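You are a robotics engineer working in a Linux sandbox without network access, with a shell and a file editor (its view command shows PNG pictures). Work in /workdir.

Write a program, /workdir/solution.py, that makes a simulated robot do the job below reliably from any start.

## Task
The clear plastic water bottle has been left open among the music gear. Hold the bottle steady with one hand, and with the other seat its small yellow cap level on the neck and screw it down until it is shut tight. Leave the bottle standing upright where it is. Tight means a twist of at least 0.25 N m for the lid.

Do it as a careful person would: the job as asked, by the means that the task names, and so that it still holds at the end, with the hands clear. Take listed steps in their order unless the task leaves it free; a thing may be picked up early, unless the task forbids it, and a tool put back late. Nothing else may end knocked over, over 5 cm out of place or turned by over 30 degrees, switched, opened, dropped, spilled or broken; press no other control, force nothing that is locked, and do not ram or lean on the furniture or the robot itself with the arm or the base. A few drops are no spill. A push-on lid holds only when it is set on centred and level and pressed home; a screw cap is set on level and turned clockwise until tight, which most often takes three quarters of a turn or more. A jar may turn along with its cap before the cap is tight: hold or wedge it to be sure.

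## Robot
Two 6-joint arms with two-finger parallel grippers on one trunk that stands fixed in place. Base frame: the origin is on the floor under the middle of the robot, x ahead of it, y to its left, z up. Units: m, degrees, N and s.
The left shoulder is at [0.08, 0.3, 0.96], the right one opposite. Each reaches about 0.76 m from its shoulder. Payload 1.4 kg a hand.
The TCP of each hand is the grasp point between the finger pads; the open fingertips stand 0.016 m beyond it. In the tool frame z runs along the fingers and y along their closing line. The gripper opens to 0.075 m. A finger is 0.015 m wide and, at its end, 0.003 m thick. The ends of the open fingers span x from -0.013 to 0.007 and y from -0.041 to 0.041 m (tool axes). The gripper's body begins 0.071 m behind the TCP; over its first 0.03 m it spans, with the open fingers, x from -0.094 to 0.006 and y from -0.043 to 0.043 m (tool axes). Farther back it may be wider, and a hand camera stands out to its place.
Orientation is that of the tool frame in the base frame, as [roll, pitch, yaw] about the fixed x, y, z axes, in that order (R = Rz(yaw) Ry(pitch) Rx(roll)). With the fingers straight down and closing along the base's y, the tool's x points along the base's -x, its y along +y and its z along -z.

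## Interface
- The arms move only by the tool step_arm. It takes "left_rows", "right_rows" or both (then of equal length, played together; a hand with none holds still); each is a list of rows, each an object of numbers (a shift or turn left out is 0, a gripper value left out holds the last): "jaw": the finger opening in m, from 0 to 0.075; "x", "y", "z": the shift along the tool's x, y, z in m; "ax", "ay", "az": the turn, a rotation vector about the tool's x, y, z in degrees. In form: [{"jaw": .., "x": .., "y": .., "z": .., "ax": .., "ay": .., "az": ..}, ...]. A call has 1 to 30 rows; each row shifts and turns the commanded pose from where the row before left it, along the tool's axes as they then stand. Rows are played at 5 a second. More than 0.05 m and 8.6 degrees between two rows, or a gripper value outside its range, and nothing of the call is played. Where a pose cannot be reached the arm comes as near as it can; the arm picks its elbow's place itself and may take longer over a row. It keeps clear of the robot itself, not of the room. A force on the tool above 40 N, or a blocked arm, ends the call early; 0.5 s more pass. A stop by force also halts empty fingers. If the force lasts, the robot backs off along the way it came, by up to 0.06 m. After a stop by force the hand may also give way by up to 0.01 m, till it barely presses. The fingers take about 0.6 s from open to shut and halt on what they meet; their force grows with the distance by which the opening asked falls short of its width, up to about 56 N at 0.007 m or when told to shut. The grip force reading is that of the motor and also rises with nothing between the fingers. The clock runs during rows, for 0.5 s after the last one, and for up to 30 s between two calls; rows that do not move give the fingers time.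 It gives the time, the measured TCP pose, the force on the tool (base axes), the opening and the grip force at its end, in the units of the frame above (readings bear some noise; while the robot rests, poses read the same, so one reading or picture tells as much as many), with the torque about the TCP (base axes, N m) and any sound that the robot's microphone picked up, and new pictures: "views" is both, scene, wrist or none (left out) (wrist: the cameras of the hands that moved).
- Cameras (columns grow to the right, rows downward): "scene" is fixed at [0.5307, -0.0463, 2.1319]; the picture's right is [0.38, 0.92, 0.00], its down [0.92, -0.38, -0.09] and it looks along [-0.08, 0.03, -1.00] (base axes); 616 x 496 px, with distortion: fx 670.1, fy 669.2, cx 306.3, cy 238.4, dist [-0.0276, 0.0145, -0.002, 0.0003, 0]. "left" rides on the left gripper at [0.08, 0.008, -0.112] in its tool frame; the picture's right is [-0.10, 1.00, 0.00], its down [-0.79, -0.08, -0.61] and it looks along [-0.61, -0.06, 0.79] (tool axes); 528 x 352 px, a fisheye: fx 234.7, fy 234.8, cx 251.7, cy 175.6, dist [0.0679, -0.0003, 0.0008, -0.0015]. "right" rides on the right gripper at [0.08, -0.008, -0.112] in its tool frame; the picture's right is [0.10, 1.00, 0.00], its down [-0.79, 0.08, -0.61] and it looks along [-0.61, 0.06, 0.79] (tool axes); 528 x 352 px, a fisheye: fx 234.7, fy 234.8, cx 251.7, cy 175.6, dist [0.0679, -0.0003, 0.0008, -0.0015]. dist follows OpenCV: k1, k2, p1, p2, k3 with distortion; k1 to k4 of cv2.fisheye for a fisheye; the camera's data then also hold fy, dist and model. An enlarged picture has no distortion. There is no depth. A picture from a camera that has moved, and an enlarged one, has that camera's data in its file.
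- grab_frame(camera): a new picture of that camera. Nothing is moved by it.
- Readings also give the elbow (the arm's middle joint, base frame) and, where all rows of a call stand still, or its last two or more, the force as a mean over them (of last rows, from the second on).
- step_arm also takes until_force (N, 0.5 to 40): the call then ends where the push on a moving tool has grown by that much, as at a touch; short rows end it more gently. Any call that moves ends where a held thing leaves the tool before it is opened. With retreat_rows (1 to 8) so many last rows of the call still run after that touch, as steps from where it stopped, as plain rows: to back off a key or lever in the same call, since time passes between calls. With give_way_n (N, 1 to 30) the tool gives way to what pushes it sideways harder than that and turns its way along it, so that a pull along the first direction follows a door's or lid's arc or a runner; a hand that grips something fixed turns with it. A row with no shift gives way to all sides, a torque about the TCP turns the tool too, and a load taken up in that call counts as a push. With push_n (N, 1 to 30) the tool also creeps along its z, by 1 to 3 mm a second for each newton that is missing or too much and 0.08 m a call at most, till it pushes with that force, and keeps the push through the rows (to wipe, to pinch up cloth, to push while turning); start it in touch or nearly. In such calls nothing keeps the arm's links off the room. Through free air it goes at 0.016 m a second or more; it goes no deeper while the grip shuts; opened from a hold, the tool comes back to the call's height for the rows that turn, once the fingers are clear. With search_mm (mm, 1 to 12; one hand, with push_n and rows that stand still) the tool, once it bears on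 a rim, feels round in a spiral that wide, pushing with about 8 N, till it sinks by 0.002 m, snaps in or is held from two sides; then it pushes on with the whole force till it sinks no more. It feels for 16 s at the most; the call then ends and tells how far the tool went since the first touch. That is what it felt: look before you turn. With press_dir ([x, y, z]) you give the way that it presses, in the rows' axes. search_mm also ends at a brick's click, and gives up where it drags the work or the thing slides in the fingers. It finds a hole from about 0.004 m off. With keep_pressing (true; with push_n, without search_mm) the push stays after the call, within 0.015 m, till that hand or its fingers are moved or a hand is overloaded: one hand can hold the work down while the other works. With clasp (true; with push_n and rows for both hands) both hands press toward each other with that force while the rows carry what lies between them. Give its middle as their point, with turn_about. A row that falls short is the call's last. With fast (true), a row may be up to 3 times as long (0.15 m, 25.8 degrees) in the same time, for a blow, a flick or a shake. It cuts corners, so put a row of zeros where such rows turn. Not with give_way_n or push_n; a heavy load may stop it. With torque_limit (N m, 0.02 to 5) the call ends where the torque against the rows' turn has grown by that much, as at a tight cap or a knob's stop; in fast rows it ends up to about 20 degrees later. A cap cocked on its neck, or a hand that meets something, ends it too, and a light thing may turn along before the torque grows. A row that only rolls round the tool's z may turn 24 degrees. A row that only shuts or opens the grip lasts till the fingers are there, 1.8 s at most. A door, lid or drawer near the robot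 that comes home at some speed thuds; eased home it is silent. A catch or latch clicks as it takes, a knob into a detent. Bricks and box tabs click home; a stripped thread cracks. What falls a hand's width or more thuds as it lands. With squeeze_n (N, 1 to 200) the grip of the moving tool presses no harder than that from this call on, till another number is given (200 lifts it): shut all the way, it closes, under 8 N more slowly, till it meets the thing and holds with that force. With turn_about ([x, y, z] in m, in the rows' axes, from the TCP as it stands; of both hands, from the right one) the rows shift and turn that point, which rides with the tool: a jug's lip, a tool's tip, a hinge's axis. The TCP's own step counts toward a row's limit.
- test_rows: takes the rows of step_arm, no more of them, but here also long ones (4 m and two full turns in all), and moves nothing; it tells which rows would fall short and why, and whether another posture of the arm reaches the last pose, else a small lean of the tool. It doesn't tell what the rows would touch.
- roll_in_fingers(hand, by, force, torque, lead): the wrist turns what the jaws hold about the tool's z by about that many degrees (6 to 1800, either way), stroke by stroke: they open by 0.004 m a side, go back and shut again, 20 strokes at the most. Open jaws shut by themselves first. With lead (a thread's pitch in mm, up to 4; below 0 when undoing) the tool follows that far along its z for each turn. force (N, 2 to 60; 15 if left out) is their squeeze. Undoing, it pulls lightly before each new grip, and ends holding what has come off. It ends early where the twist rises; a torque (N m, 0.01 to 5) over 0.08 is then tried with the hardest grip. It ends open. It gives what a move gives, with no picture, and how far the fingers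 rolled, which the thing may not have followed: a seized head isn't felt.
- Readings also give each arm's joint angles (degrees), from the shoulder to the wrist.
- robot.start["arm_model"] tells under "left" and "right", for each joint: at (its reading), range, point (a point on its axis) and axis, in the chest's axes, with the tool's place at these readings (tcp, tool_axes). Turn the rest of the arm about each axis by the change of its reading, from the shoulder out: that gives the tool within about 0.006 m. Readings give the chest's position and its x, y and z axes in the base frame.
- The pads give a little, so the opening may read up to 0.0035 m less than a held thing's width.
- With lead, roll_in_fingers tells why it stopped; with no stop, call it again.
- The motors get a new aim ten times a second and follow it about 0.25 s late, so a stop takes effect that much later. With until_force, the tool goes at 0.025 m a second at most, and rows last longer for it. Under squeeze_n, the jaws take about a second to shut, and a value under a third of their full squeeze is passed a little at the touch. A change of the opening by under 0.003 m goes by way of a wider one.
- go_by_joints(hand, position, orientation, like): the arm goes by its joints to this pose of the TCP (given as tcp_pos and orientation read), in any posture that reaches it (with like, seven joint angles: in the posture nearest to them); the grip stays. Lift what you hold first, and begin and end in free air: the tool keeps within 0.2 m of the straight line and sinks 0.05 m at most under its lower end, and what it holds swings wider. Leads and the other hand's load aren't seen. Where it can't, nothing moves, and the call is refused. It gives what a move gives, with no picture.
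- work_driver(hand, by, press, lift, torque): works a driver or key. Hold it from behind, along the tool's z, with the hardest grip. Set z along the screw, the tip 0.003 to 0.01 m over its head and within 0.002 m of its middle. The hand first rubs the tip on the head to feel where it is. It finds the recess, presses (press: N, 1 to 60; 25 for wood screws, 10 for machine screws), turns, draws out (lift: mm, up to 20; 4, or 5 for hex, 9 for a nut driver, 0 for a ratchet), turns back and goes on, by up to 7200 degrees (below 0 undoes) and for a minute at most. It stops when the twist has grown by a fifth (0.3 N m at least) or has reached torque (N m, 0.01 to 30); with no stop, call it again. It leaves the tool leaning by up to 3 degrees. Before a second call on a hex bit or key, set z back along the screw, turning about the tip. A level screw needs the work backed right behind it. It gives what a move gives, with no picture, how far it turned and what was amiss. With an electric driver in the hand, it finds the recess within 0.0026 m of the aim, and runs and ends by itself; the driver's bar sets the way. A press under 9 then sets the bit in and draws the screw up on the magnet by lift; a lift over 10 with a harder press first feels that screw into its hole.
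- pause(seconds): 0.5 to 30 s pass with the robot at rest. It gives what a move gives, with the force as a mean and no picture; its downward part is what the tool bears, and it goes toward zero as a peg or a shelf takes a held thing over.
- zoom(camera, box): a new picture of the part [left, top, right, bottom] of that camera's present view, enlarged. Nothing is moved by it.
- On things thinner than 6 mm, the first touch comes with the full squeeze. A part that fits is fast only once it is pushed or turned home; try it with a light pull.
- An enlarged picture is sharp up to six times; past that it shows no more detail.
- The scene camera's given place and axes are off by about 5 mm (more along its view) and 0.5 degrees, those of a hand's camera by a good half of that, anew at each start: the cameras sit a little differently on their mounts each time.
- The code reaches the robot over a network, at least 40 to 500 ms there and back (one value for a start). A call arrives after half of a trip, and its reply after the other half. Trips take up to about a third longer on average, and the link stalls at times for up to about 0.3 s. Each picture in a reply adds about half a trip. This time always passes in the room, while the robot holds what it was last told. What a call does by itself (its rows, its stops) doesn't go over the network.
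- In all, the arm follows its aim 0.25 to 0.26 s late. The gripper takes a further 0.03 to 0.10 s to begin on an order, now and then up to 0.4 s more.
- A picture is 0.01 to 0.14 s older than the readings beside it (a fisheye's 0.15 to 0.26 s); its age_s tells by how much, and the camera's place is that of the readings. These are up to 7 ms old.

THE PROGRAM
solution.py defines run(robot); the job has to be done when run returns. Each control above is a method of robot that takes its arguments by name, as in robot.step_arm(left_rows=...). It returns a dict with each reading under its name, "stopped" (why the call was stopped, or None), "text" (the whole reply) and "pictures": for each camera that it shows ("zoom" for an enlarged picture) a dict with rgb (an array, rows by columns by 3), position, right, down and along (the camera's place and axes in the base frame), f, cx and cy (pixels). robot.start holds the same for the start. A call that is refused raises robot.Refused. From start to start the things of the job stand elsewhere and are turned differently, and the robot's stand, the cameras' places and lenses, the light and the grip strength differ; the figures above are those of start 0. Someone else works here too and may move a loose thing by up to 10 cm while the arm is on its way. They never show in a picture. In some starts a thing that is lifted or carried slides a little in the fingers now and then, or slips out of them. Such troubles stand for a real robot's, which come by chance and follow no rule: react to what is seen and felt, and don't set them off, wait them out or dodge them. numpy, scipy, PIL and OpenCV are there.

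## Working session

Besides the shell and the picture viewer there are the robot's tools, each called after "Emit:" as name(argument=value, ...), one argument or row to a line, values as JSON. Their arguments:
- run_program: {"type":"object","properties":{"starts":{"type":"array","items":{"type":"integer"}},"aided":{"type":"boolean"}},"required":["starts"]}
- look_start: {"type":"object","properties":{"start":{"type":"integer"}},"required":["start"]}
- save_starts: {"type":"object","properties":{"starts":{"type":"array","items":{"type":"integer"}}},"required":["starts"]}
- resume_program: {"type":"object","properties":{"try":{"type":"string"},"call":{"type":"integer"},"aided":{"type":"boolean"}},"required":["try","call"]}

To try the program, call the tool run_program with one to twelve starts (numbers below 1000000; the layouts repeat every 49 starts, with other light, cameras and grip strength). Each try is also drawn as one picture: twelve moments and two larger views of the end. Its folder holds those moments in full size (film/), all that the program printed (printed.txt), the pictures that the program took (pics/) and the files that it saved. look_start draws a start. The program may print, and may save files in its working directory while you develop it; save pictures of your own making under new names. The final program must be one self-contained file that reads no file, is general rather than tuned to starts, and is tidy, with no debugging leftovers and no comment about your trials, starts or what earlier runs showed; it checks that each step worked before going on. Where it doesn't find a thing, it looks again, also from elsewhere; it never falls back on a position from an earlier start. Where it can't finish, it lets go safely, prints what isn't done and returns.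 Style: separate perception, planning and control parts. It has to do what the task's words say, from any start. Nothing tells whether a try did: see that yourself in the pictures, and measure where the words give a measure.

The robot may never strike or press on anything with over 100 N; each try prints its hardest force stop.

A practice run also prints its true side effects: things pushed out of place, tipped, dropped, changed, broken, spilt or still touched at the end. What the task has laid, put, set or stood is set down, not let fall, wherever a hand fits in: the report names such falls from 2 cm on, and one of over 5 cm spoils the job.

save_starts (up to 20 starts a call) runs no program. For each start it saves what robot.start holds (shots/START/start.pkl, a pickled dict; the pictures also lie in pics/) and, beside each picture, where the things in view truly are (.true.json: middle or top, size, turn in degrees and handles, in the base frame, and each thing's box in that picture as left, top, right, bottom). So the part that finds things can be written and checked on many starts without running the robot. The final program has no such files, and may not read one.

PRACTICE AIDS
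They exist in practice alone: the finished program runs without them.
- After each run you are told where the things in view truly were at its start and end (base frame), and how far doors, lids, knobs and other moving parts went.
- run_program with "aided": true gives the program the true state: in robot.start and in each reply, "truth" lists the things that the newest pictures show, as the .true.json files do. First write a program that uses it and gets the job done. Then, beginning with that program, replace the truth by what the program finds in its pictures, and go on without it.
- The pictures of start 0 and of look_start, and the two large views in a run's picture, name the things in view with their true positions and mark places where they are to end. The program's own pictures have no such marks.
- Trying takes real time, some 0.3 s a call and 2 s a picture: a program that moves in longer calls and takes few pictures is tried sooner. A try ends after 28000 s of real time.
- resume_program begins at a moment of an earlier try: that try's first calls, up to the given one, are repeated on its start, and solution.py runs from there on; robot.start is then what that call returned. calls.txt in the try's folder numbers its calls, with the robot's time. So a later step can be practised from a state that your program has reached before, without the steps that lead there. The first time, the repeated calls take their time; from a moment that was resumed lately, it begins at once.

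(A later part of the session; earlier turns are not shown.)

```bash
cd /workdir && cat src/c_kin.py src/d_plan.py src/e_ctrl.py
```

```text
# ---------------------------------------------------------------- planning: the arm's model

BASES = {"left": np.array([0.06, 0.3, 0.96]), "right": np.array([0.06, -0.3, 0.96])}
SHOULDER_OUT, UPPER_ARM, FOREARM, WRIST_LINK = 0.02, 0.264, 0.2523, 0.0739
WRIST_TO_TCP = np.array([0.044, 0.0, 0.1663])
# The joints, in degrees: swing, shoulder, elbow bend, wrist pitch, wrist yaw, roll.
JOINT_LOW = np.array([-140.0, -85.0, 0.0, -70.0, -85.0, -115.0])
JOINT_HIGH = np.array([140.0, 115.0, 158.0, 99.0, 85.0, 115.0])


def arm_chain(hand, joints):
    """The places of the elbow and of the wrist's pitch joint, and the tool's pose."""
    swing, shoulder, elbow, pitch, yaw, roll = np.radians(joints)
    out = heading(joints[0])
    angles = np.cumsum([shoulder, elbow, pitch])
    links = np.array([UPPER_ARM, FOREARM, WRIST_LINK])[:, None] * (np.outer(np.sin(angles), out) + np.outer(np.cos(angles), UP))
    places = BASES[hand] + SHOULDER_OUT * out + np.cumsum(links, axis=0)
    R = turn(swing * UP) @ Rotation.from_euler("YXZ", [angles[2], yaw, roll]).as_matrix()
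    return places[0], places[1], Pose(places[2] + R @ WRIST_TO_TCP, R)


def joints_for(hand, pose):
    """The joint angles for a tool pose, or None if it lies beyond the arm's length."""
    wrist = pose.p - pose.R @ WRIST_TO_TCP - BASES[hand]
    swing = np.arctan2(wrist[1], wrist[0])
    c, s = np.cos(swing), np.sin(swing)
    R = np.array([[c, s, 0], [-s, c, 0], [0, 0, 1]]) @ pose.R
    slope = np.arctan2(R[0, 2], R[2, 2]) % (2 * np.pi)
    out = np.hypot(*wrist[:2]) - SHOULDER_OUT - WRIST_LINK * np.sin(slope)
    up = wrist[2] - WRIST_LINK * np.cos(slope)
    cosine = (out ** 2 + up ** 2 - UPPER_ARM ** 2 - FOREARM ** 2) / (2 * UPPER_ARM * FOREARM)
    if abs(cosine) > 1:
        return None
    elbow = np.arccos(cosine)
    shoulder = np.arctan2(out, up) - np.arctan2(FOREARM * np.sin(elbow), UPPER_ARM + FOREARM * cosine)
    return np.degrees([swing, shoulder, elbow, slope - shoulder - elbow, -np.arcsin(R[1, 2]), np.arctan2(R[1, 0], R[1, 1])])


def slack(hand, pose):
    """How far, in m, a tool pose lies inside what the arm can do; below 0 it lies outside."""
    joints = joints_for(hand, pose)
    if joints is None:
        return -0.05
    to_stretch = (UPPER_ARM + FOREARM) * (1 - np.cos(np.radians(joints[2]) / 2))
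    to_stops = np.delete(np.append(joints - JOINT_LOW, JOINT_HIGH - joints), 2).min()
    return float(min(to_stretch - 0.003, 0.003 * to_stops))


# ---------------------------------------------------------------- planning: poses and room

TIP = np.array([0.0065, 0.0, 0.016])
TIP_OVER_RIM = 0.0028
PINCH_OPENING, LOOSE_OPENING, WIDE_OPENING = 0.044, 0.055, 0.075
HOLD_LEAN, HOLD_HEIGHT, HOLD_RUN_UP = 80.0, 0.1, 0.06
LOOK_LIFT, SLIDE_LIFT = 0.05, 0.01
TRAVEL_Z = TABLE_Z + LIP_HEIGHT + 0.07
AMPLE, ENOUGH, SCANT = 0.03, 0.012, -0.012
HANDS_APART, FAIR_STROKE, LONGEST_STROKE = 52.0, 25.0, 70.0
PICK_LEANS, TURN_LEANS = (45.0, 50.0, 54.0), (54.0, 50.0, 58.0, 62.0)
# Posts for the left hand, as x, y, inward azimuth and lean; the right hand's are their mirror images.
LOOKOUTS = ((0.36, 0.25, 45, 40), (0.47, 0.28, 65, 45), (0.32, 0.14, 20, 28), (0.5, 0.2, 20, 32))


def other(hand):
    return HANDS[1 - HANDS.index(hand)]


def side_of(hand):
    return 1 if hand == "left" else -1


def natural_azimuth(hand, place):
    return azimuth_of(place - BASES[hand])


def lookout_pose(hand, post):
    """Poses high over the desk and out of the other arm's way; the first is also the hand's place of rest."""
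    x, y, azimuth, lean = LOOKOUTS[post]
    return Pose(np.array([x, side_of(hand) * y, TRAVEL_Z + 0.04]), tool_axes(-side_of(hand) * azimuth, lean))


def within_reach(hand, pose):
    """The pose, drawn toward the shoulder as far as is needed."""
    inward = -heading(natural_azimuth(hand, pose.p))
    poses = [pose.moved(back * inward) for back in np.arange(0.0, 0.15, 0.01)]
    return next((pose for pose in poses if slack(hand, pose) >= ENOUGH), pose)


def waiting_pose(hand, foot, lean):
    """Beside the bottle and over it, out of the way of the hand that comes to hold it."""
    azimuth = natural_azimuth(hand, foot)
    place = foot + 0.09 * heading(azimuth + 90 * side_of(hand))
    return within_reach(hand, Pose(np.append(place[:2], TRAVEL_Z), tool_axes(azimuth, lean)))


@dataclass
class Pinch:
    """A way to pinch the cap by its flanks. A bank tips the hand sideways; a short pinch ends before the cap's axis."""
    hand: str
    azimuth: float
    lean: float
    bank: float = 0.0
    short: float = -0.001

    def pose(self, cap, lift=0.0):
        ahead = heading(self.azimuth)
        R = cap.R @ turn(np.radians(self.bank) * ahead) @ tool_axes(self.azimuth, self.lean)
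        height = lift + TIP_OVER_RIM + 0.00022 * abs(self.bank)
        return Pose(cap.point(height * UP - self.short * ahead) - R @ TIP, R)


def between_pads(cap, tool):
    """The cap's pose as the pads allow it: free to tip about their closing line, which becomes its y axis, and no more."""
    y = tool.R[:, 1]
    z = unit(cap.axis - (cap.axis @ y) * y)
    return Pose(cap.point(CAP.height * UP) - CAP.height * z, np.column_stack([np.cross(y, z), y, z]))


def placing(tool, grasp, goal):
    """The pose nearest in bearing to the tool's that brings the cap, held as it is, to the goal's place and axis."""
    R = turn_between(tool.R @ grasp.axis, goal.axis) @ tool.R
    return Pose(goal.p - R @ grasp.p, R)


def hold_pose(bottle, azimuth, back=0.0, lift=0.0):
    """The tool's pose for holding the bottle by its label, or behind and above that."""
    return bottle @ Pose((HOLD_HEIGHT + lift) * UP + (0.002 - back) * heading(azimuth), tool_axes(azimuth, HOLD_LEAN))


def hand_balls():
    """Balls that cover a hand that is open for the cap: rows of x, y, z and radius in the tool frame."""
    side = PINCH_OPENING / 2
    half = [(0.0, side, 0.012, 0.004), (0.0, side, -0.012, 0.008), (-0.02, side, -0.012, 0.008)]
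    half += [(x, side + 0.008, -0.038, 0.010) for x in (-0.003, -0.02, -0.04)]
    half += [(x, side + 0.018, -0.062, 0.012) for x in (-0.006, -0.025, -0.044, -0.06)]
    half += [(x, 0.03, -0.086, 0.015) for x in (-0.008, -0.03, -0.055, -0.08)]
    middle = [(-0.044, 0.0, -0.12, 0.035), (-0.044, 0.0, -0.166, 0.04), (-0.1, 0.0, -0.166, 0.035),
              (0.03, 0.0, -0.12, 0.022), (0.082, 0.0, -0.115, 0.028)]
    return np.array(half + middle + [(x, -y, z, r) for x, y, z, r in half])


HAND_BALLS = hand_balls()


def bottle_room(hand, pose, foot):
    """The least distance between the bottle and a pinching hand with its forearm."""
    balls = np.column_stack([pose.point(HAND_BALLS[:, :3]), HAND_BALLS[:, 3]])
    joints = joints_for(hand, pose)
    if joints is not None:
        elbow, wrist, _ = arm_chain(hand, joints)
        balls = np.vstack([balls, np.column_stack([np.linspace(elbow, wrist, 9), np.full(9, 0.038)])])
    out, up = np.hypot(*(balls[:, :2] - foot[:2]).T), balls[:, 2] - foot[2]
    gaps = [np.hypot(np.maximum(out - radius, 0), np.maximum(up - height, 0))
            for radius, height in ((BOTTLE_RADIUS, 0.15), (0.026, 0.175), (0.018, LIP_HEIGHT))]
    return float(np.min(np.min(gaps, axis=0) - balls[:, 3]))


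def margin(hand, pose, foot):
    """The lesser of the arm's slack and of its room beside the bottle."""
    reach = slack(hand, pose)
    return reach if reach < SCANT else min(reach, bottle_room(hand, pose, foot))


# ---------------------------------------------------------------- planning: choices

def best_of(choices, worth):
    """The worth of the best choice, and that choice."""
    return max(((worth(choice), choice) for choice in choices), key=lambda pair: pair[0], default=(-1.0, None))


def best_pinch(pinches, cap, foot):
    def worth(pinch):
        sideways = abs(pinch.azimuth - natural_azimuth(pinch.hand, cap.p))
        liking = 0.00002 * sideways + 0.0001 * abs(pinch.lean - 53) + 0.0002 * abs(pinch.bank)
        return min(margin(pinch.hand, pinch.pose(cap), foot), AMPLE) - liking

    return best_of(pinches, worth)


def azimuths(hand, place, step):
    return natural_azimuth(hand, place) + np.arange(-60, 61, step)


def plan_hold(hand, foot):
    """The azimuth from which this hand takes the bottle, well to its own side."""
    natural, bottle = natural_azimuth(hand, foot), upright(foot)

    def worth(azimuth):
        poses = [hold_pose(bottle, azimuth, back) for back in (0.0, HOLD_RUN_UP)]
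        return min(*(slack(hand, pose) for pose in poses), AMPLE) - 0.0001 * abs(side_of(hand) * (natural - azimuth) - 20)

    return best_of(natural - side_of(hand) * np.arange(0, 51, 5), worth)


def longest_stroke(hand, tool, neck, hold_azimuth, least):
    """How far a tool pose can be swung clockwise round the neck with the least slack given, and from which pose on."""
    def swung(azimuth):
        return tool.spun(neck, azimuth - azimuth_of(tool.axis))

    free = [azimuth for azimuth in azimuths(hand, neck.p, 2.5)
            if side_of(hand) * (hold_azimuth - azimuth) >= HANDS_APART and slack(hand, swung(azimuth)) >= least]
    free.sort(key=lambda azimuth: abs(azimuth - natural_azimuth(hand, neck.p)))
    free = free[:int(LONGEST_STROKE / 2.5) + 1]
    return (max(free) - min(free), swung(max(free))) if free else (-1.0, None)


def plan_stroke(hand, tools, neck, hold_azimuth):
    """The longest stroke with any of these tool poses; the arm is stretched no farther than a fair stroke needs."""
    for least in (0.018, 0.012, 0.006, 0.0):
        angle, start = max((longest_stroke(hand, tool, neck, hold_azimuth, least) for tool in tools), key=lambda pair: pair[0])
        if angle >= FAIR_STROKE:
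            break
    return angle, start


def capping_margin(hand, lean, foot):
    """How well this hand can put a cap on the bottle while the other one holds it."""
    over_neck = Pinch(hand, natural_azimuth(hand, foot), lean).pose(upright(foot), LIP_HEIGHT + 0.012)
    return min(slack(hand, over_neck), plan_hold(other(hand), foot)[0] + ENOUGH)


def able_hands(foot):
    """The hands and leans that can cap the bottle: for each hand those that do so with ease, or else the best one."""
    ways = {(hand, lean): capping_margin(hand, lean, foot) for hand in HANDS for lean in PICK_LEANS}
    least = max(min(max(ways.values()), 1.5 * ENOUGH), -0.003)
    return [(hand, lean) for (hand, lean), worth in ways.items()
            if worth >= least and (worth >= AMPLE or worth == max(ways[hand, each] for each in PICK_LEANS))]


def plan_pick(cap, foot, able, step=5):
    """The best level pinch by a hand that can go on to cap the bottle."""
    return best_pinch([Pinch(hand, azimuth, lean) for hand, lean in able for azimuth in azimuths(hand, cap.p, step)], cap, foot)


def spots_round(place):
    return [place + far * heading(azimuth) for far in (0.035, 0.06, 0.085, 0.11, 0.135) for azimuth in range(0, 360, 15)]


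def plan_shift(cap, foot, able, is_clear):
    """Where the cap is hard to get at: any pinch that holds it, and a clear spot where a good pinch is easy."""
    worth, pinch = best_pinch([Pinch(hand, azimuth, 54.5, bank, 0.004) for hand in HANDS for bank in (-12, 0, 12)
                               for azimuth in azimuths(hand, cap.p, 2.5)], cap, foot)
    if worth < SCANT:
        return None, None

    def gain(spot):
        way = np.linspace(cap.p, spot, 9)[1:]
        if not is_clear(way):
            return -1.0
        margins = [margin(pinch.hand, pinch.pose(upright(place), SLIDE_LIFT), foot) for place in way]
        if min(margins) < min(worth - 0.002, ENOUGH) or margins[-1] < min(worth + 0.004, ENOUGH):
            return -1.0
        return min(plan_pick(upright(spot), foot, able, 10)[0], 0.024) - 0.03 * np.linalg.norm(spot - cap.p)

    worth_there, spot = best_of(spots_round(cap.p), gain)
    return (pinch, spot) if worth_there > -1.0 else (None, None)


def plan_return(pinch, place, foot, is_clear):
    """A spot for the held cap: the place that it came from unless that leaves the hand too little room."""
    def worth(spot):
        return min(margin(pinch.hand, pinch.pose(upright(spot)), foot), ENOUGH) - 0.03 * np.linalg.norm(spot - place)

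    return best_of([place, *(spot for spot in spots_round(place) if is_clear(spot[None]))], worth)[1]


def plan_approach(pinch, cap, foot):
    """A pose at travelling height and one just over the cap; the line between them keeps off the bottle."""
    ahead, aside = heading(pinch.azimuth), heading(pinch.azimuth + 90)

    def nearby(pose, backs, sides):
        return [pose.moved(side * aside - back * ahead) for back in backs for side in sides]

    def worth(pose, origin, way):
        reach = min(slack(pinch.hand, pose), 0.02) + 0.02
        room = min(bottle_room(pinch.hand, step, foot) for step in way)
        return min(reach, room, 0.04) - 0.05 * np.hypot(*(pose.p - origin.p)[:2])

    over = pinch.pose(cap, LOOK_LIFT)
    _, low = best_of(nearby(over, (0.0, 0.012, 0.025), np.linspace(-0.03, 0.03, 7)), lambda pose: worth(pose, over, [pose]))
    above = low.moved((TRAVEL_Z - low.p[2]) * UP)
    _, high = best_of(nearby(above, (0.0, 0.03, 0.06, 0.09, 0.12), np.linspace(-0.06, 0.06, 5)),
                      lambda pose: worth(pose, above, line(low, pose, 0.04, 90)))
    return high, low


# ---------------------------------------------------------------- control: one arm

# How far, in degrees, each joint trails its command through friction, and how far it hangs from it by its load.
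JOINT_PLAY = np.array([0.21, 0.83, 0.5, 0.45, 0.28, 0.26])
JOINT_SAG = np.array([0.0, 0.0, -0.2, 0.0, 0.0, 0.0])


class Trouble(Exception):
    """A step did not work."""


class Link:
    """The robot's controls, and its newest readings."""

    def __init__(self, robot):
        self.robot, self.start, self.readings = robot, robot.start, dict(robot.start)

    def call(self, control, **arguments):
        try:
            reply = getattr(self.robot, control)(**arguments)
        except self.robot.Refused as refusal:
            raise Trouble(f"{control} was refused: {refusal}") from refusal
        self.readings.update(reply)
        return reply


class Arm:
    """One arm: its readings, the pose and the opening that it was last told, its moves, and the way by which it came in."""

    def __init__(self, link, hand):
        self.link, self.hand = link, hand
        self.aim, self.jaw = self.pose, self.gap
        self.way_in = []

    def reading(self, name):
        return np.array(self.link.readings[f"{self.hand}_{name}"], float)

    @property
    def pose(self):
        return Pose(self.reading("tcp_pos"), Rotation.from_euler("xyz", self.reading("orientation"), degrees=True).as_matrix())

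    @property
    def gap(self):
        return float(self.reading("finger_gap"))

    def play(self, poses, jaw=None, **options):
        """Play one row for each pose."""
        for first in range(0, len(poses), 30):
            rows, last = [], self.aim
            for pose in poses[first:first + 30]:
                step = last.inverse() @ pose
                values = [*step.p, *np.degrees(rotvec_of(step.R))]
                rows.append(dict(zip(("x", "y", "z", "ax", "ay", "az"), map(float, values))))
                last = pose
            if jaw is not None:
                rows[0]["jaw"] = self.jaw = float(jaw)
            reply = self.link.call("step_arm", **{self.hand + "_rows": rows}, **options)
            self.aim = last
            if reply["stopped"] or "out of reach" in reply["text"]:
                self.anchor()
            if reply["stopped"]:
                raise Trouble(reply["stopped"])

    def anchor(self):
        """Rows are relative, so after one that was not played out, tell the arm the pose that it is in."""
        self.aim = self.pose
        with suppress(Trouble):
            self.link.call("go_by_joints", hand=self.hand, position=self.reading("tcp_pos").tolist(),
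                           orientation=self.reading("orientation").tolist(), like=self.reading("joint angles").tolist())
        say('anchored', self.pose.p - self.aim.p)  #D

    def trace(self, path, jaw=None, press=0.0):
        """Lead the reading along a path: each joint is told to run ahead by the play that its friction gives it."""
        before, told = joints_for(self.hand, self.pose), joints_for(self.hand, self.aim)
        lead = np.zeros(6) if before is None or told is None else np.clip(told - before - JOINT_SAG, -JOINT_PLAY, JOINT_PLAY)
        aims = [self.aim]
        for pose in path:
            joints = joints_for(self.hand, pose)
            if joints is not None and before is not None:
                lead = np.clip(lead + 3.0 * (joints - before), -JOINT_PLAY, JOINT_PLAY)
                pose = arm_chain(self.hand, joints + lead + JOINT_SAG)[2]
            aims += line(aims[-1], pose.moved(-press * UP), 0.045, 8.0)
            before = joints
        was = self.pose  #D
        self.play(aims[1:] + aims[-1:], jaw)
        leads(self, was, path, press)  #D

    def move(self, target, stride=0.03, jaw=None, press=0.0):
        self.trace(line(self.pose, target, stride, 7.0), jaw, press)

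    def enter(self, target, stride=0.03, jaw=None):
        """Move, and note where from."""
        self.way_in.append(self.pose)
        self.move(target, stride, jaw)

    def leave(self):
        """Go back by the noted poses."""
        while self.way_in:
            self.move(self.way_in[-1], 0.012 if self.pose.gap_to(self.way_in[-1])[0] < 0.07 else 0.025)
            self.way_in.pop()

    def grip(self, squeeze):
        self.play([self.aim], 0.0, squeeze_n=squeeze)

    def release(self, opening):
        """If the fingers are shut, stop pushing and open them well clear of what they hold."""
        if self.jaw == 0.0:
            self.move(self.pose)
            self.play([self.aim], min(max(opening, self.gap + 0.012), WIDE_OPENING))

    def settle(self, target, across, height):
        """Creep until the reading lies on the target, within these distances and a degree."""
        wanted = joints_for(self.hand, target)
        for _ in range(8):
            miss = target.p - self.pose.p
            now, told = joints_for(self.hand, self.pose), joints_for(self.hand, self.aim)
            there = np.hypot(*miss[:2]) < across and abs(miss[2]) < height and self.pose.gap_to(target)[1] < 1.0
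            if there or wanted is None or now is None or told is None:
                return
            error = wanted - now
            way = np.sign(error)
            play = np.maximum(0.7 * JOINT_PLAY - way * (told - now), 0) * (np.abs(error) > 0.25 * JOINT_PLAY)
            lead = np.clip(told - now + way * play, -1.5 * JOINT_PLAY, 1.5 * JOINT_PLAY)
            aim = arm_chain(self.hand, now + lead + 0.7 * error)[2]
            self.play(line(self.aim, aim, 0.01, 5.0) + [aim])


# ---------------------------------------------------------------- control: the cameras

class Camera:
    """The fixed camera, or the one that rides on an arm."""

    def __init__(self, link, name, arm=None):
        self.link, self.name, self.arm = link, name, arm
        self.first_view = View(link.start["pictures"][name])
        self.first_pose = arm.pose if arm else None
        self.mount_error, self.mount_support = np.zeros(3), 0.0

    def offset(self):
        return -self.arm.pose.R @ self.mount_error if self.arm else 0.0

    def wide(self):
        return View(self.link.call("grab_frame", camera=self.name)["pictures"][self.name], self.offset())

    def close_up(self, point, radius):
        """An enlarged picture of a ball round the point, or None if that is out of view."""
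        view = self.first_view
        if self.arm:
            point = self.first_pose.point(self.arm.pose.inverse().point(point) + self.mount_error)
        pixel = view.project(point)
        if (point - view.eye) @ view.axes[2] < 0.03 or not view.shows(pixel, 0):
            return None
        half = np.clip(radius * view.scale(point), view.size[0] / 12, view.size[1] / 2 - 1)
        pixel = np.clip(pixel, half, view.size - 1 - half)
        box = [int(round(value)) for value in (*(pixel - half), *(pixel + half))]
        return View(self.link.call("zoom", camera=self.name, box=box)["pictures"]["zoom"], self.offset())

    def calibrate(self):
        """Learn from the fingers how far the camera sits off its stated place."""
        tool = self.arm.pose
        fit = fit_outline(self.close_up(tool.p, 0.055), partial(finger_outline, gap=self.arm.gap), tool, 0.0, 0.012, 0.01, 0.3)
        if fit.support > self.mount_support:
            self.mount_error, self.mount_support = self.mount_error + tool.inverse().point(fit.pose.p), fit.support

    def measure(self, outline, prior, height, radius, reach, tilt):
        """The pose of a thing near the hand, or None."""
        view = self.close_up(prior.point(height * UP), radius + reach)
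        return None if view is None else found(view, outline, prior, height, reach, tilt)

    def sight(self, mark, prior, reach=0.012):
        """From afar: the fit of the cap or the bottle if it stands at about this pose, else None."""
        if mark is not CAP and self.arm:
            mark, reach = LABEL, reach + 0.015
        middle = prior.point(mark.height * UP)
        view = self.close_up(middle, max(0.05, mark.width / 2 + reach))
        if view is None:
            return None
        depth, errors = (0.12 * np.linalg.norm(middle - view.eye), (0.05, 0.025)) if self.arm else (0.04, (0.009, 0.03))
        fit = fit_outline(view, mark.outline, prior, mark.height, reach, depth, 4.0)
        fit.foot = at_height(view, fit.pose.point(mark.height * UP), TABLE_Z + mark.height, *errors) - mark.height * UP
        say('sight', self.name, mark.outline.__name__, fit.support, prior.p, fit.pose.p, fit.foot)  #D
        return fit if fit.support >= FAIR_SUPPORT else None

    def search(self, mark, not_at=None):
        """From afar: the best fit of the cap or the bottle anywhere on the desk but in line with a given point."""
        view = None if self.arm else self.close_up(np.array([np.mean(SEARCH_X), 0.0, TABLE_Z + 0.15]), 0.25)
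        view, fits = view or self.wide(), []
        for spot in yellow_spots(view, mark, 5):
            if not_at is None or np.linalg.norm(np.cross(unit(spot - view.eye), not_at - view.eye)) > 0.012:
                fits += filter(None, [self.sight(mark, upright(spot - mark.height * UP))])
                if fits and fits[-1].support > SURE_SUPPORT:
                    break
        return max(fits, key=lambda fit: fit.support, default=None)
```

```bash
cd /workdir && cat src/f_job.py
```

```text
# ---------------------------------------------------------------- the job

PINCH_SQUEEZE, TWIST_SQUEEZE, HOLD_SQUEEZE = 25, 35, 30
CAP_GAPS, BOTTLE_GAPS = (0.027, 0.034), (0.054, 0.066)
# The twist is read with the wrist's friction in it, about 0.12 N m.
FIRM_TWIST, HARD_TWIST = 0.45, 0.65
CLOCKWISE, TURN_STEP, THREAD_TURN, LONGEST_TURN = -1, 8.0, 330.0, 600.0
ATTEMPTS, SEATINGS = 6, 6


def grips(arm, gaps):
    return arm.jaw == 0.0 and gaps[0] < arm.gap < gaps[1]


def offset_of(seat):
    """How far off the bottle's axis (m) and how aslant (degrees) a cap with this pose in the bottle's frame is."""
    return np.hypot(*seat.p[:2]), angle_between(seat.axis, UP)


class Job:
    """The steps of the job. Each hand works in the frame of its own readings, on what its own camera shows."""

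    def __init__(self, robot):
        link = Link(robot)
        self.arms = {hand: Arm(link, hand) for hand in HANDS}
        self.cameras = {hand: Camera(link, hand, self.arms[hand]) for hand in HANDS}
        self.scene = Camera(link, "scene")
        self.foot = self.cap_place = None     # where the bottle and the cap stand on the desk
        self.watch = {}                       # how cameras at rest saw the bottle
        self.pinch = self.grasp = None        # how the cap was taken, and its pose in that hand while it is held
        self.origin = None                    # the cap's pose on the desk, as that hand saw it
        self.neck = self.hold_azimuth = None  # the bottle's pose as that hand sees it, and whence the other holds it
        self.seat = None                      # the cap's pose in the bottle's frame
        self.stroke = self.turned = 0.0       # the angle of a stroke, and how far the cap has been turned in all
        self.ready = self.cap_on = self.tight = False

    @property
    def capper(self):
        return self.arms[self.pinch.hand]

    @property
    def holder(self):
        return self.arms[other(self.pinch.hand)]

    def work(self):
        if not self.ready:
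            self.get_ready()
        self.fetch_cap()
        self.capper.move(waiting_pose(self.pinch.hand, self.foot, self.pinch.lean))
        self.hold_bottle()
        self.cap_bottle()

    # ------------------------------------------------------------ looking round

    def get_ready(self):
        for hand, arm in self.arms.items():
            arm.move(arm.pose.moved(max(TABLE_Z + 0.23 - arm.pose.p[2], 0.0) * UP), 0.04)
            for azimuth in (0, -30, 30):
                arm.move(Pose(np.array([0.38, side_of(hand) * 0.27, 1.1]), tool_axes(azimuth, 62)), 0.04, LOOSE_OPENING)
                self.cameras[hand].calibrate()
                if self.cameras[hand].mount_support > 0.85:
                    break
            say('calibrated', hand, self.cameras[hand].mount_support, self.cameras[hand].mount_error)  #D
            arm.move(lookout_pose(hand, 0), 0.04)
        self.ready = True

    def survey(self, mark, hands, not_at=None):
        """The foot of the cap or the bottle, found by the fixed camera or else by these hands from post after post."""
        fit = self.scene.search(mark, not_at)
        if fit is not None and fit.support < SURE_SUPPORT:
            if not any(self.cameras[hand].sight(mark, upright(fit.foot), 0.03) for hand in hands):
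                fit = None
        for post, hand in product(range(len(LOOKOUTS)), hands):
            if fit is None:
                self.arms[hand].enter(lookout_pose(hand, post), 0.04)
                fit = self.cameras[hand].search(mark, not_at)
                self.arms[hand].leave()
        say('survey', 'cap' if mark is CAP else 'bottle', fit and fit.foot, true=True)  #D
        return None if fit is None else fit.foot

    def find_bottle(self, hands, cap):
        """Find the bottle, and do not take the cap at the given point for its ring."""
        foot = self.survey(CAPPED_RING, hands) if self.cap_on else self.survey(RING, hands, cap)
        if foot is None:
            raise Trouble("the bottle is not to be seen")
        self.foot = foot

    def watch_bottle(self, idle_hand):
        """Note how the cameras that are to stay put see the bottle."""
        fits = {camera: camera.sight(RING, upright(self.foot), 0.025) for camera in (self.scene, self.cameras[idle_hand])}
        self.watch = {camera: fit for camera, fit in fits.items() if fit is not None}

    def check_bottle(self):
        """The bottle may be hidden by the hand, but it may not show anywhere else than before."""
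        for camera, before in self.watch.items():
            now = camera.sight(RING, before.pose)
            if now is not None and np.linalg.norm(now.foot - before.foot) < 0.015:
                return
        for camera, before in self.watch.items():
            now = camera.search(RING, self.cap_place + CAP.height * UP)
            if now is not None and np.linalg.norm(now.foot - before.foot) > 0.015:
                raise Trouble("the bottle has been moved")

    def bottle_stands(self):
        return any(camera.sight(RING, upright(self.foot), 0.025) for camera in (self.scene, *self.cameras.values()))

    # ------------------------------------------------------------ the cap on the desk

    def fetch_cap(self):
        """Take the cap with a hand that can put it on; first shift it if it lies where that hand cannot get at it."""
        for _ in range(3):
            on_bottle = None if self.neck is None else self.foot + LIP_HEIGHT * UP
            place = self.survey(CAP, () if self.cap_on else HANDS, on_bottle)
            self.cap_on = place is None and on_bottle is not None
            if self.cap_on:
                return
            if place is None:
                raise Trouble("the cap is not to be seen")
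            self.cap_place, self.turned = place, 0.0
            self.find_bottle(HANDS, place + CAP.height * UP)
            cap, able = upright(place), able_hands(self.foot)
            worth, pinch = plan_pick(cap, self.foot, able)
            say('plan', worth, pinch)  #D
            if worth < ENOUGH:
                first_pinch, spot = plan_shift(cap, self.foot, able, self.bare_desk_test())
                say('shift', first_pinch, spot)  #D
                if first_pinch is not None:
                    self.take_cap(first_pinch)
                    self.put_cap_down(spot)
                    self.capper.move(lookout_pose(first_pinch.hand, 0), 0.04)
                    continue
            if worth < SCANT:
                break
            self.take_cap(pinch)
            self.capper.leave()
            return
        raise Trouble("no hand can get at the cap")

    def bare_desk_test(self):
        tests = [bare_desk(camera.wide(), self.cap_place, self.foot) for camera in (self.scene, *self.cameras.values())]
        return lambda way: any(test(way) for test in tests)

    def take_cap(self, pinch):
        arm, camera = self.arms[pinch.hand], self.cameras[pinch.hand]
        high, low = plan_approach(pinch, upright(self.cap_place), self.foot)
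        self.watch_bottle(other(pinch.hand))
        arm.move(high, 0.04, PINCH_OPENING)
        self.check_bottle()
        arm.enter(low, 0.025)
        rep(arm, 'low')  #D
        self.check_bottle()
        cap = camera.measure(cap_outline, upright(self.cap_place + 0.008 * UP), CAP.height, 0.025, 0.035, 7.0)
        if cap is None:
            raise Trouble("the cap is no longer where it was seen")
        foot = self.foot + cap.p - self.cap_place
        _, pinch = best_pinch([replace(pinch, azimuth=pinch.azimuth + more) for more in range(-6, 7, 3)], cap, foot)
        arm.enter(pinch.pose(cap, 0.028), 0.01)
        cap = camera.measure(cap_outline, cap, CAP.height, 0.022, 0.007, 4.0)
        if cap is None:
            raise Trouble("the cap is no longer where it was seen")
        self.pinch, self.origin = pinch, cap
        arm.enter(pinch.pose(cap, 0.008), 0.006)
        arm.move(pinch.pose(cap), 0.003)
        arm.settle(pinch.pose(cap), 0.0015, 0.0012)
        rep(arm, 'at cap', pinch.pose(cap))  #D
        arm.grip(PINCH_SQUEEZE)
        rep(arm, 'pinched')  #D
        if not grips(arm, CAP_GAPS):
            raise Trouble("the fingers missed the cap")
        self.grasp = arm.pose.inverse() @ cap

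    def put_cap_down(self, spot):
        """Carry the cap low over the desk to a spot and set it down there."""
        arm = self.capper
        target = placing(arm.pose, self.grasp, self.origin.moved(spot - self.cap_place))
        arm.move(arm.pose.moved((target.p[2] + SLIDE_LIFT - arm.pose.p[2]) * UP), 0.005)
        arm.move(target.moved(SLIDE_LIFT * UP), 0.012)
        arm.way_in = [*plan_approach(self.pinch, upright(spot), self.foot), target.moved(0.03 * UP)]
        arm.move(target, 0.003, press=0.006)
        rep(arm, 'set down', target)  #D
        arm.release(PINCH_OPENING)
        self.grasp, self.cap_place = None, spot
        arm.leave()

    # ------------------------------------------------------------ the bottle

    def hold_bottle(self):
        for _ in range(3):
            try:
                return self.take_bottle()
            except Trouble as trouble:
                print(f"Looking for the bottle again: {trouble}.")
                self.release_bottle()
                self.find_bottle([self.holder.hand], self.grasp and self.capper.pose.point(self.grasp.p))
                if capping_margin(self.pinch.hand, self.pinch.lean, self.foot) < ENOUGH:
                    break
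                self.capper.move(waiting_pose(self.pinch.hand, self.foot, self.pinch.lean))
        raise Trouble("the bottle could not be taken hold of")

    def take_bottle(self):
        arm, camera = self.holder, self.cameras[self.holder.hand]
        _, azimuth = plan_hold(arm.hand, self.foot)
        bottle = upright(self.foot)
        arm.move(within_reach(arm.hand, hold_pose(bottle, azimuth, 0.075, 0.17)), 0.04, WIDE_OPENING)
        bottle = camera.measure(ring_outline, bottle.moved(0.01 * UP), RING.height, 0.02, 0.045, 6.0)
        for back, stride, reach, tilt in ((HOLD_RUN_UP, 0.025, 0.022, 6.0), (0.045, 0.008, 0.007, 3.0)):
            if bottle is not None:
                arm.enter(hold_pose(bottle, azimuth, back), stride)
                rep(arm, 'run-up', hold_pose(bottle, azimuth, back))  #D
                bottle = camera.measure(bottle_outline, bottle, 0.125, 0.085, reach, tilt)
        if bottle is None:
            raise Trouble("the bottle is no longer where it was seen")
        arm.way_in[-1] = hold_pose(bottle, azimuth, HOLD_RUN_UP)
        for back, across in ((0.035, 0.002), (0.0, 0.0015)):
            arm.move(hold_pose(bottle, azimuth, back), 0.008)
            arm.settle(hold_pose(bottle, azimuth, back), across, 0.004)
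        rep(arm, 'at bottle', hold_pose(bottle, azimuth))  #D
        arm.grip(HOLD_SQUEEZE)
        rep(arm, 'holding')  #D
        if not grips(arm, BOTTLE_GAPS):
            raise Trouble("the fingers missed the bottle")
        self.hold_azimuth = azimuth

    def release_bottle(self):
        self.holder.release(WIDE_OPENING)
        self.holder.leave()
        self.holder.move(lookout_pose(self.holder.hand, 0), 0.04)

    # ------------------------------------------------------------ the cap on the bottle

    def cap_bottle(self):
        self.come_over_neck()
        if self.cap_on:
            self.pinch_again(CLOCKWISE)
        for _ in range(SEATINGS):
            if not self.cap_on:
                self.line_cap_up()
                self.lower_cap()
            if self.is_seated() and self.screw_cap():
                return
            self.lift_cap_off()
        raise Trouble("the cap does not take the thread")

    def look_at_neck(self, reach=0.006):
        """Measure anew the bottle's pose and the cap's, in the hand or on the neck."""
        camera, tool = self.cameras[self.pinch.hand], self.capper.pose
        for widen in (1.0, 2.0):
            neck = camera.measure(ring_outline, self.neck, RING.height, 0.022, widen * reach, 3.0 * widen)
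            if neck is None:
                continue
            cap, roll = (neck @ self.seat, 3.0) if self.grasp is None else (between_pads(tool @ self.grasp, tool), 0.1)
            cap = camera.measure(held_cap_outline, cap, CAP.height, 0.02, 0.005 * widen, (roll * widen, 5.0 * widen))
            if cap is not None:
                self.neck, self.seat = neck, neck.inverse() @ cap
                self.grasp = self.grasp and tool.inverse() @ cap
                say('neck', self.seat.p, np.radians(self.seat.axis[:2] * 3.283), 'h', tool.inverse().point(cap.p), true=True)  #D
                return
        if neck is not None and self.grasp is None:
            self.cap_on = False
        raise Trouble(f"the {'cap' if neck else 'neck'} is not where it should be")

    def over_neck(self, height):
        """The tool's pose that has the held cap on the bottle's axis, with its rim at this height."""
        return placing(self.capper.pose, self.grasp, self.neck @ upright(height * UP))

    def stroke_start(self, tools, least=0.0):
        """Choose the next stroke from these tool poses round the neck; return the pose with which it begins."""
        self.stroke, start = plan_stroke(self.pinch.hand, tools, self.neck, self.hold_azimuth)
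        if self.stroke < least:
            raise Trouble("the neck is out of reach")
        say('stroke', self.stroke, 'az %.0f lean %.0f slack %.0f' % (azimuth_of(start.axis), angle_between(start.axis, -self.neck.axis), 1e3 * slack(self.pinch.hand, start)))  #D
        return start

    def come_over_neck(self):
        arm = self.capper
        ring = self.foot + self.origin.p - self.cap_place + RING.height * UP
        self.neck = upright(ring - RING.height * self.origin.axis, self.origin.axis)
        self.seat = upright(RIM_SEATED * UP)
        start = self.stroke_start([replace(self.pinch, bank=0.0).pose(self.neck, LIP_HEIGHT)])
        for lift in (0.055, 0.035):
            arm.enter(within_reach(arm.hand, start.moved(lift * UP - 0.01 * heading(azimuth_of(start.axis)))), 0.02)
        self.look_at_neck(0.022)

    def line_cap_up(self):
        """Bring the held cap level and centred just over the neck."""
        arm = self.capper
        target = self.stroke_start([self.over_neck(LIP_HEIGHT + 0.005)]).moved(0.009 * self.neck.axis)
        for tries in range(5):
            arm.move(target, 0.004)
            arm.settle(target, 0.001 if tries else 0.003, 0.0025)
            rep(arm, 'line up', target)  #D
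            self.look_at_neck()
            off, slant = offset_of(self.seat)
            if tries and off < 0.0012 and slant < 2.0:
                return
            target = self.over_neck(LIP_HEIGHT + 0.0045)

    def lower_cap(self):
        """Lower the cap onto the thread; press only once it is round the neck or well centred."""
        self.cap_on = True
        for height, press in ((LIP_HEIGHT - 0.003, 0.0), (RIM_SEATED, 0.004), (RIM_SEATED, 0.008), (RIM_SEATED, 0.012)):
            self.capper.move(self.over_neck(height), 0.0015, press=press)
            rep(self.capper, 'seated')  #D
            self.look_at_neck()
            off, slant = offset_of(self.seat)
            if self.is_seated() or off > (0.0013 if self.seat.p[2] > LIP_HEIGHT - 0.001 else 0.003) or slant > 5.0:
                return

    def is_seated(self, height=RIM_SEATED):
        off, slant = offset_of(self.seat)
        return self.seat.p[2] < height + 0.0013 and off < 0.004 and slant < 6.0

    def twist(self, sense):
        """Turn the cap through one stroke; tell whether it came to resist."""
        arm, start, twists = self.capper, self.capper.pose, []
        angles = np.linspace(0.0, self.stroke, int(np.ceil(self.stroke / TURN_STEP)) + 1)
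        for before, angle in zip(angles, angles[1:]):
            path = [start.spun(self.neck, sense * part) for part in np.linspace(before, angle, 3)[1:]]
            arm.trace(path, press=0.005 if sense == CLOCKWISE else 0.0)
            self.turned -= sense * (angle - before)
            twists.append(arm.reading("torque") @ self.neck.axis)
            turned(self, angle)  #D
            if twists[-1] > HARD_TWIST or sum(twist > FIRM_TWIST for twist in twists) >= 3:
                return True
        return False

    def open_pinch(self):
        """Let go of the cap on the neck, and look how it sits."""
        self.neck = self.neck.moved((self.capper.pose @ self.grasp).p - (self.neck @ self.seat).p)
        self.capper.release(LOOSE_OPENING)
        self.grasp = None
        self.look_at_neck()

    def pinch_again(self, sense):
        """Swing the open hand round the cap on the neck, and pinch it for a stroke in this sense."""
        arm = self.capper
        start = self.stroke_start([Pinch(arm.hand, 0.0, lean).pose(self.neck, self.seat.p[2]) for lean in TURN_LEANS], 10.0)
        start = self.neck.inverse() @ start.spun(self.neck, 0.0 if sense == CLOCKWISE else -self.stroke)
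        arm.move(self.neck @ start.moved(0.003 * UP), 0.004, LOOSE_OPENING)
        self.look_at_neck(0.008)
        arm.move(self.neck @ start, 0.002)
        arm.settle(self.neck @ start, 0.0015, 0.0013)
        rep(arm, 'regrip', self.neck @ start)  #D
        arm.grip(TWIST_SQUEEZE)
        if not grips(arm, CAP_GAPS):
            raise Trouble("the fingers missed the cap")
        self.grasp = arm.pose.inverse() @ self.neck @ self.seat

    def screw_cap(self):
        """Turn stroke by stroke until the cap resists; tell whether it then sits level and all the way down."""
        while True:
            resists = self.twist(CLOCKWISE)
            self.open_pinch()
            self.tight = resists and self.is_seated(RIM_TIGHT)
            if self.tight:
                return True
            if resists or self.turned > LONGEST_TURN:
                self.pinch_again(-CLOCKWISE)
                return False
            self.pinch_again(CLOCKWISE)

    def lift_cap_off(self):
        """Turn the cap back as far as it may have been screwed on, and lift it off the neck."""
        self.turned = min(self.turned, THREAD_TURN)
        while self.turned > 0:
            self.twist(-CLOCKWISE)
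            self.open_pinch()
            self.pinch_again(-CLOCKWISE if self.turned > 0 else CLOCKWISE)
        self.turned = 0.0
        self.capper.move(self.capper.pose.moved((LIP_HEIGHT + 0.01 - self.seat.p[2]) * self.neck.axis), 0.003)
        self.look_at_neck()
        if self.seat.p[2] < LIP_HEIGHT:
            raise Trouble("the cap does not come off the neck")
        self.cap_on = False

    # ------------------------------------------------------------ ending

    def put_cap_back(self):
        """Set the held cap down where it came from, or on bare desk nearby if the bottle is now too close to that."""
        spot = plan_return(self.pinch, self.cap_place, self.foot, self.bare_desk_test())
        for pose in plan_approach(self.pinch, upright(spot), self.foot):
            self.capper.move(pose, 0.025)
        self.put_cap_down(spot)

    def withdraw(self):
        """Leave the cap on the neck or on the desk and the bottle standing, and take the hands away."""
        if self.pinch is not None:
            arm = self.capper
            if self.grasp is not None and grips(arm, CAP_GAPS) and not self.cap_on:
                arm.leave()
                arm.move(lookout_pose(arm.hand, 0))
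                self.release_bottle()
                self.put_cap_back()
            self.grasp = None
            arm.release(PINCH_OPENING)
            if arm.way_in:
                arm.move(arm.pose.moved(np.clip(arm.way_in[-1].p[2] - arm.pose.p[2], 0.0, 0.025) * UP), 0.008)
            arm.leave()
            arm.move(lookout_pose(arm.hand, 0), 0.04)
            self.release_bottle()
        for hand, arm in self.arms.items():
            arm.leave()
            if self.ready:
                arm.move(lookout_pose(hand, 0), 0.04)


def attempt(step):
    """Tell whether a step worked, and say why if it did not."""
    try:
        step()
    except Trouble as trouble:
        print(f"Setback: {trouble}.")
        if STOP_AT_TROUBLE: raise  #D
        return False
    return True


def run(robot):
    job = Job(robot)
    for _ in range(ATTEMPTS):
        attempt(job.work)
        hands_clear = any(attempt(job.withdraw) for _ in range(3))
        if job.tight or not hands_clear:
            break
    print("The cap is screwed on tight." if job.tight else "Not done: the cap is not screwed on tight.")
    if not hands_clear:
        print("Not done: the hands could not be taken clear.")
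    elif job.foot is not None:
        print("The bottle stands free." if job.bottle_stands() else "Not done: the bottle is not seen standing in its place.")
```

```bash
cd /workdir && cat dev/sum.sh dev/dbg.py && ls; ls tries 2>/dev/null | tail -8; dev/sum.sh 023 | head -150
```

```text
#!/bin/bash
# sum.sh RUN [starts...]
cd /workdir; r=$1; shift
for d in $( [ $# -gt 0 ] && for s in "$@"; do echo runs/${r}_start$s; done || ls -d runs/${r}_start*); do echo "== $d"
grep -h ' plan \|shift\|PRINT\|TEXT\|STOP' $d/trace.txt | cut -c1-170
grep -h TRUTH $d/trace.txt | grep -v 'lid.*0\.7[6-9][0-9]*\] tilt [0-9]$\|lid.*0\.8[0-9]*\] tilt [0-9]$'
echo -n "  min support: "; for o in cap_outline ring_outline held_cap_outline bottle_outline; do echo -n "$o $(grep -h " fit $o" $d/trace.txt | awk '{print $5}' | sort -n | head -1) "; done
echo " lineups $(grep -c 'line up' $d/trace.txt) presses $(grep -c ' seated' $d/trace.txt)"
echo -n "  twist: "; grep '  turn' $d/trace.txt | tail -8 | sed 's/.*turn \([0-9]*\) T\[[^ ]* [^ ]* \([^]]*\)\].*/\1:\2/' | tr '\n' ' '; echo "n=$(grep -c '  turn' $d/trace.txt)"; grep ' neck ' $d/trace.txt | tail -1
done


import pickle,sys
np.set_printoptions(precision=1,suppress=True,linewidth=200)
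LOG=[]; LINES=[]; NOW={'truth':{}, 'clock':0,'n':0,'said':''}; STOP_AT_TROUBLE=False
def fmt(a,n=1): return '['+' '.join('%.*f'%(n,x) for x in np.ravel(a))+']'
def out(s): LINES.append('%3d %5.1f %s'%(NOW['n'],NOW['clock'],s))
def tr():
    return ' | '+' '.join('%s%s y%.0f t%d'%(k[0],fmt(np.array(t['centre'])*1e3,0),t['yaw'],t['tilt']) for k,t in NOW['truth'].items())
def say(*a,true=False):
    out(' '.join(fmt(x*1e3) if isinstance(x,np.ndarray) else '%.3f'%x if isinstance(x,float) else 'Pinch(%s az%.0f l%.0f b%.0f)'%(x.hand,x.azimuth,x.lean,x.bank) if isinstance(x,Pinch) else str(x) for x in a)+(tr() if true else ''))
def rep(A,tag,T=None):
    j=joints_for(A.hand,A.pose)
    out('%-9s %s p%s e%s %s F%s T%s g%.1f el%.0f'%(tag,A.hand[0],fmt(A.pose.p*1e3),fmt((A.pose.p-A.aim.p)*1e3),'miss%s %.1f'%(fmt((A.pose.p-T.p)*1e3),A.pose.gap_to(T)[1]) if T else '',fmt(A.reading('contact_force'),0),fmt(A.reading('torque'),2),A.gap*1e3,-1 if j is None else j[2]))
def turned(job,angle):
    A=job.capper; r=A.link.readings; h=job.holder.hand
    out('  turn %.0f T%s F%s g%.1f H%s'%(angle,fmt(A.reading('torque'),2),fmt(r[A.hand+'_contact_force'],0),A.gap*1e3,fmt(r[h+'_torque'],2)))
LEADS=[]
def leads(A,was,path,press):
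    js=[joints_for(A.hand,x) for x in ([was]+list(path))[-2:]+[A.aim,A.pose,was]]
    if all(j is not None for j in js): LEADS.append((NOW['n'],A.hand,press,len(path),*js))
class Spy:
    def __init__(s,r): s._r=r; s.start=r.start; s.Refused=r.Refused; s.note(r.start,'start')
    def note(s,r,name):
        NOW['clock']=r.get('clock',NOW['clock'])
        for t in r.get('truth',[]):
            if t['name'] in('lid','water bottle'):
                old=NOW['truth'].get(t['name'])
                if old and np.linalg.norm(np.subtract(old['centre'],t['centre']))>.012 and t['centre'][2]<.87: out('TRUTH %s %s -> %s tilt %s'%(t['name'],old['centre'],t['centre'],t['tilt']))
                NOW['truth'][t['name']]=t
        if r.get('pictures'):
            LOG.append((str(NOW['n']),{'pictures':{k:{**p,'rgb':cv2.imencode('.png',np.ascontiguousarray(p['rgb']))[1]} for k,p in r['pictures'].items()},'truth':r.get('truth')}))
        if r.get('stopped'): out('STOPPED '+r['stopped'][:200])
        for l in r.get('text','').split('\n'):
            if any(w in l.lower() for w in('sound','thud','crack','click','short','near as')): out('TEXT '+l[:200])
    def __getattr__(s,name):
        def call(**k):
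            r=getattr(s._r,name)(**k); NOW['n']+=1; s.note(r,name); return r
        return call
_run=run; _print=print
def print(*a): out('PRINT '+' '.join(map(str,a))); _print(*a)
def run(robot):
    try: _run(Spy(robot))
    finally:
        open('trace.txt','w').write('\n'.join(LINES)+'\n'); pickle.dump(LEADS,open('leads.pkl','wb')); pickle.dump(LOG,open('log.pkl','wb')); _print('calls',NOW['n'],'clock',NOW['clock'])
__pycache__
dev
pics
runs
shots
solution.py
src
start0
== runs/023_start10041
 14  15.8 plan 0.030 Pinch(right az30 l54 b0)
158 231.9 PRINT The cap is screwed on tight.
159 231.9 PRINT The bottle stands free.
  min support: cap_outline 0.843 ring_outline 0.811 held_cap_outline 0.751 bottle_outline 0.791  lineups 3 presses 2
  twist: 39:0.10 47:0.18 54:0.32 62:0.44 70:0.53 8:0.44 16:0.61 23:0.70 n=38
147 208.7 neck [0.9 1.5 203.6] [-0.4 0.6] h [6.2 0.9 12.3] | 
== runs/023_start11017
 12  13.2 plan 0.005 Pinch(left az1 l54 b0)
 15  13.2 shift Pinch(right az39 l54 b-12) [654.4 29.1 750.0]
 40  43.5 plan 0.029 Pinch(right az29 l54 b0)
181 203.5 PRINT The cap is screwed on tight.
182 203.5 PRINT The bottle stands free.
  min support: cap_outline 0.839 ring_outline 0.469 held_cap_outline 0.797 bottle_outline 0.785  lineups 2 presses 2
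  twist: 47:0.08 54:0.11 62:0.08 70:0.15 8:0.25 16:0.36 23:0.44 31:0.69 n=37
170 185.2 neck [1.5 2.1 203.8] [-0.5 0.5] h [1.3 -1.2 14.7] | 
== runs/023_start2006
 12  13.3 plan 0.030 Pinch(right az26 l54 b0)
167 186.7 PRINT The cap is screwed on tight.
168 186.7 PRINT The bottle stands free.
  min support: cap_outline 0.768 ring_outline 0.823 held_cap_outline 0.789 bottle_outline 0.748  lineups 4 presses 2
  twist: 31:0.05 39:0.11 47:0.25 54:0.31 62:0.41 70:0.49 8:0.59 16:0.67 n=38
156 168.5 neck [0.8 1.7 203.6] [-0.5 0.4] h [8.2 -0.5 17.5] | 
== runs/023_start3008
 12  13.5 plan -0.002 Pinch(right az51 l54 b0)
 15  13.5 shift Pinch(right az38 l54 b12) [641.3 -39.1 750.0]
 40  47.6 plan 0.029 Pinch(right az54 l54 b0)
232 261.9 PRINT The cap is screwed on tight.
233 261.9 PRINT The bottle stands free.
  min support: cap_outline 0.747 ring_outline 0.494 held_cap_outline 0.769 bottle_outline 0.793  lineups 7 presses 3
  twist: 39:0.11 47:0.09 55:0.16 8:0.32 15:0.40 23:0.47 30:0.63 38:0.60 n=38
221 242.8 neck [2.3 1.6 203.6] [0.7 0.9] h [10.9 -1.8 19.7] | 
== runs/023_start5024
 12  14.3 plan 0.025 Pinch(left az-24 l54 b0)
179 223.1 PRINT The cap is screwed on tight.
180 223.1 PRINT The bottle stands free.
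  min support: cap_outline 0.775 ring_outline 0.530 held_cap_outline 0.775 bottle_outline 0.707  lineups 4 presses 3
  twist: 39:0.12 47:0.23 54:0.31 62:0.53 70:0.60 8:0.61 16:0.61 23:0.77 n=39
168 203.6 neck [0.3 -0.2 204.0] [-0.1 0.5] h [11.2 -0.4 11.8] | 
== runs/023_start8033
 12  13.4 plan 0.030 Pinch(right az26 l54 b0)
159 180.9 PRINT The cap is screwed on tight.
160 180.9 PRINT The bottle stands free.
  min support: cap_outline 0.802 ring_outline 0.814 held_cap_outline 0.843 bottle_outline 0.838  lineups 2 presses 2
  twist: 31:0.12 39:0.10 47:0.20 54:0.32 62:0.41 70:0.53 8:0.57 16:0.82 n=37
148 162.5 neck [0.9 1.6 203.6] [-0.5 0.1] h [6.6 0.6 19.2] | 
```

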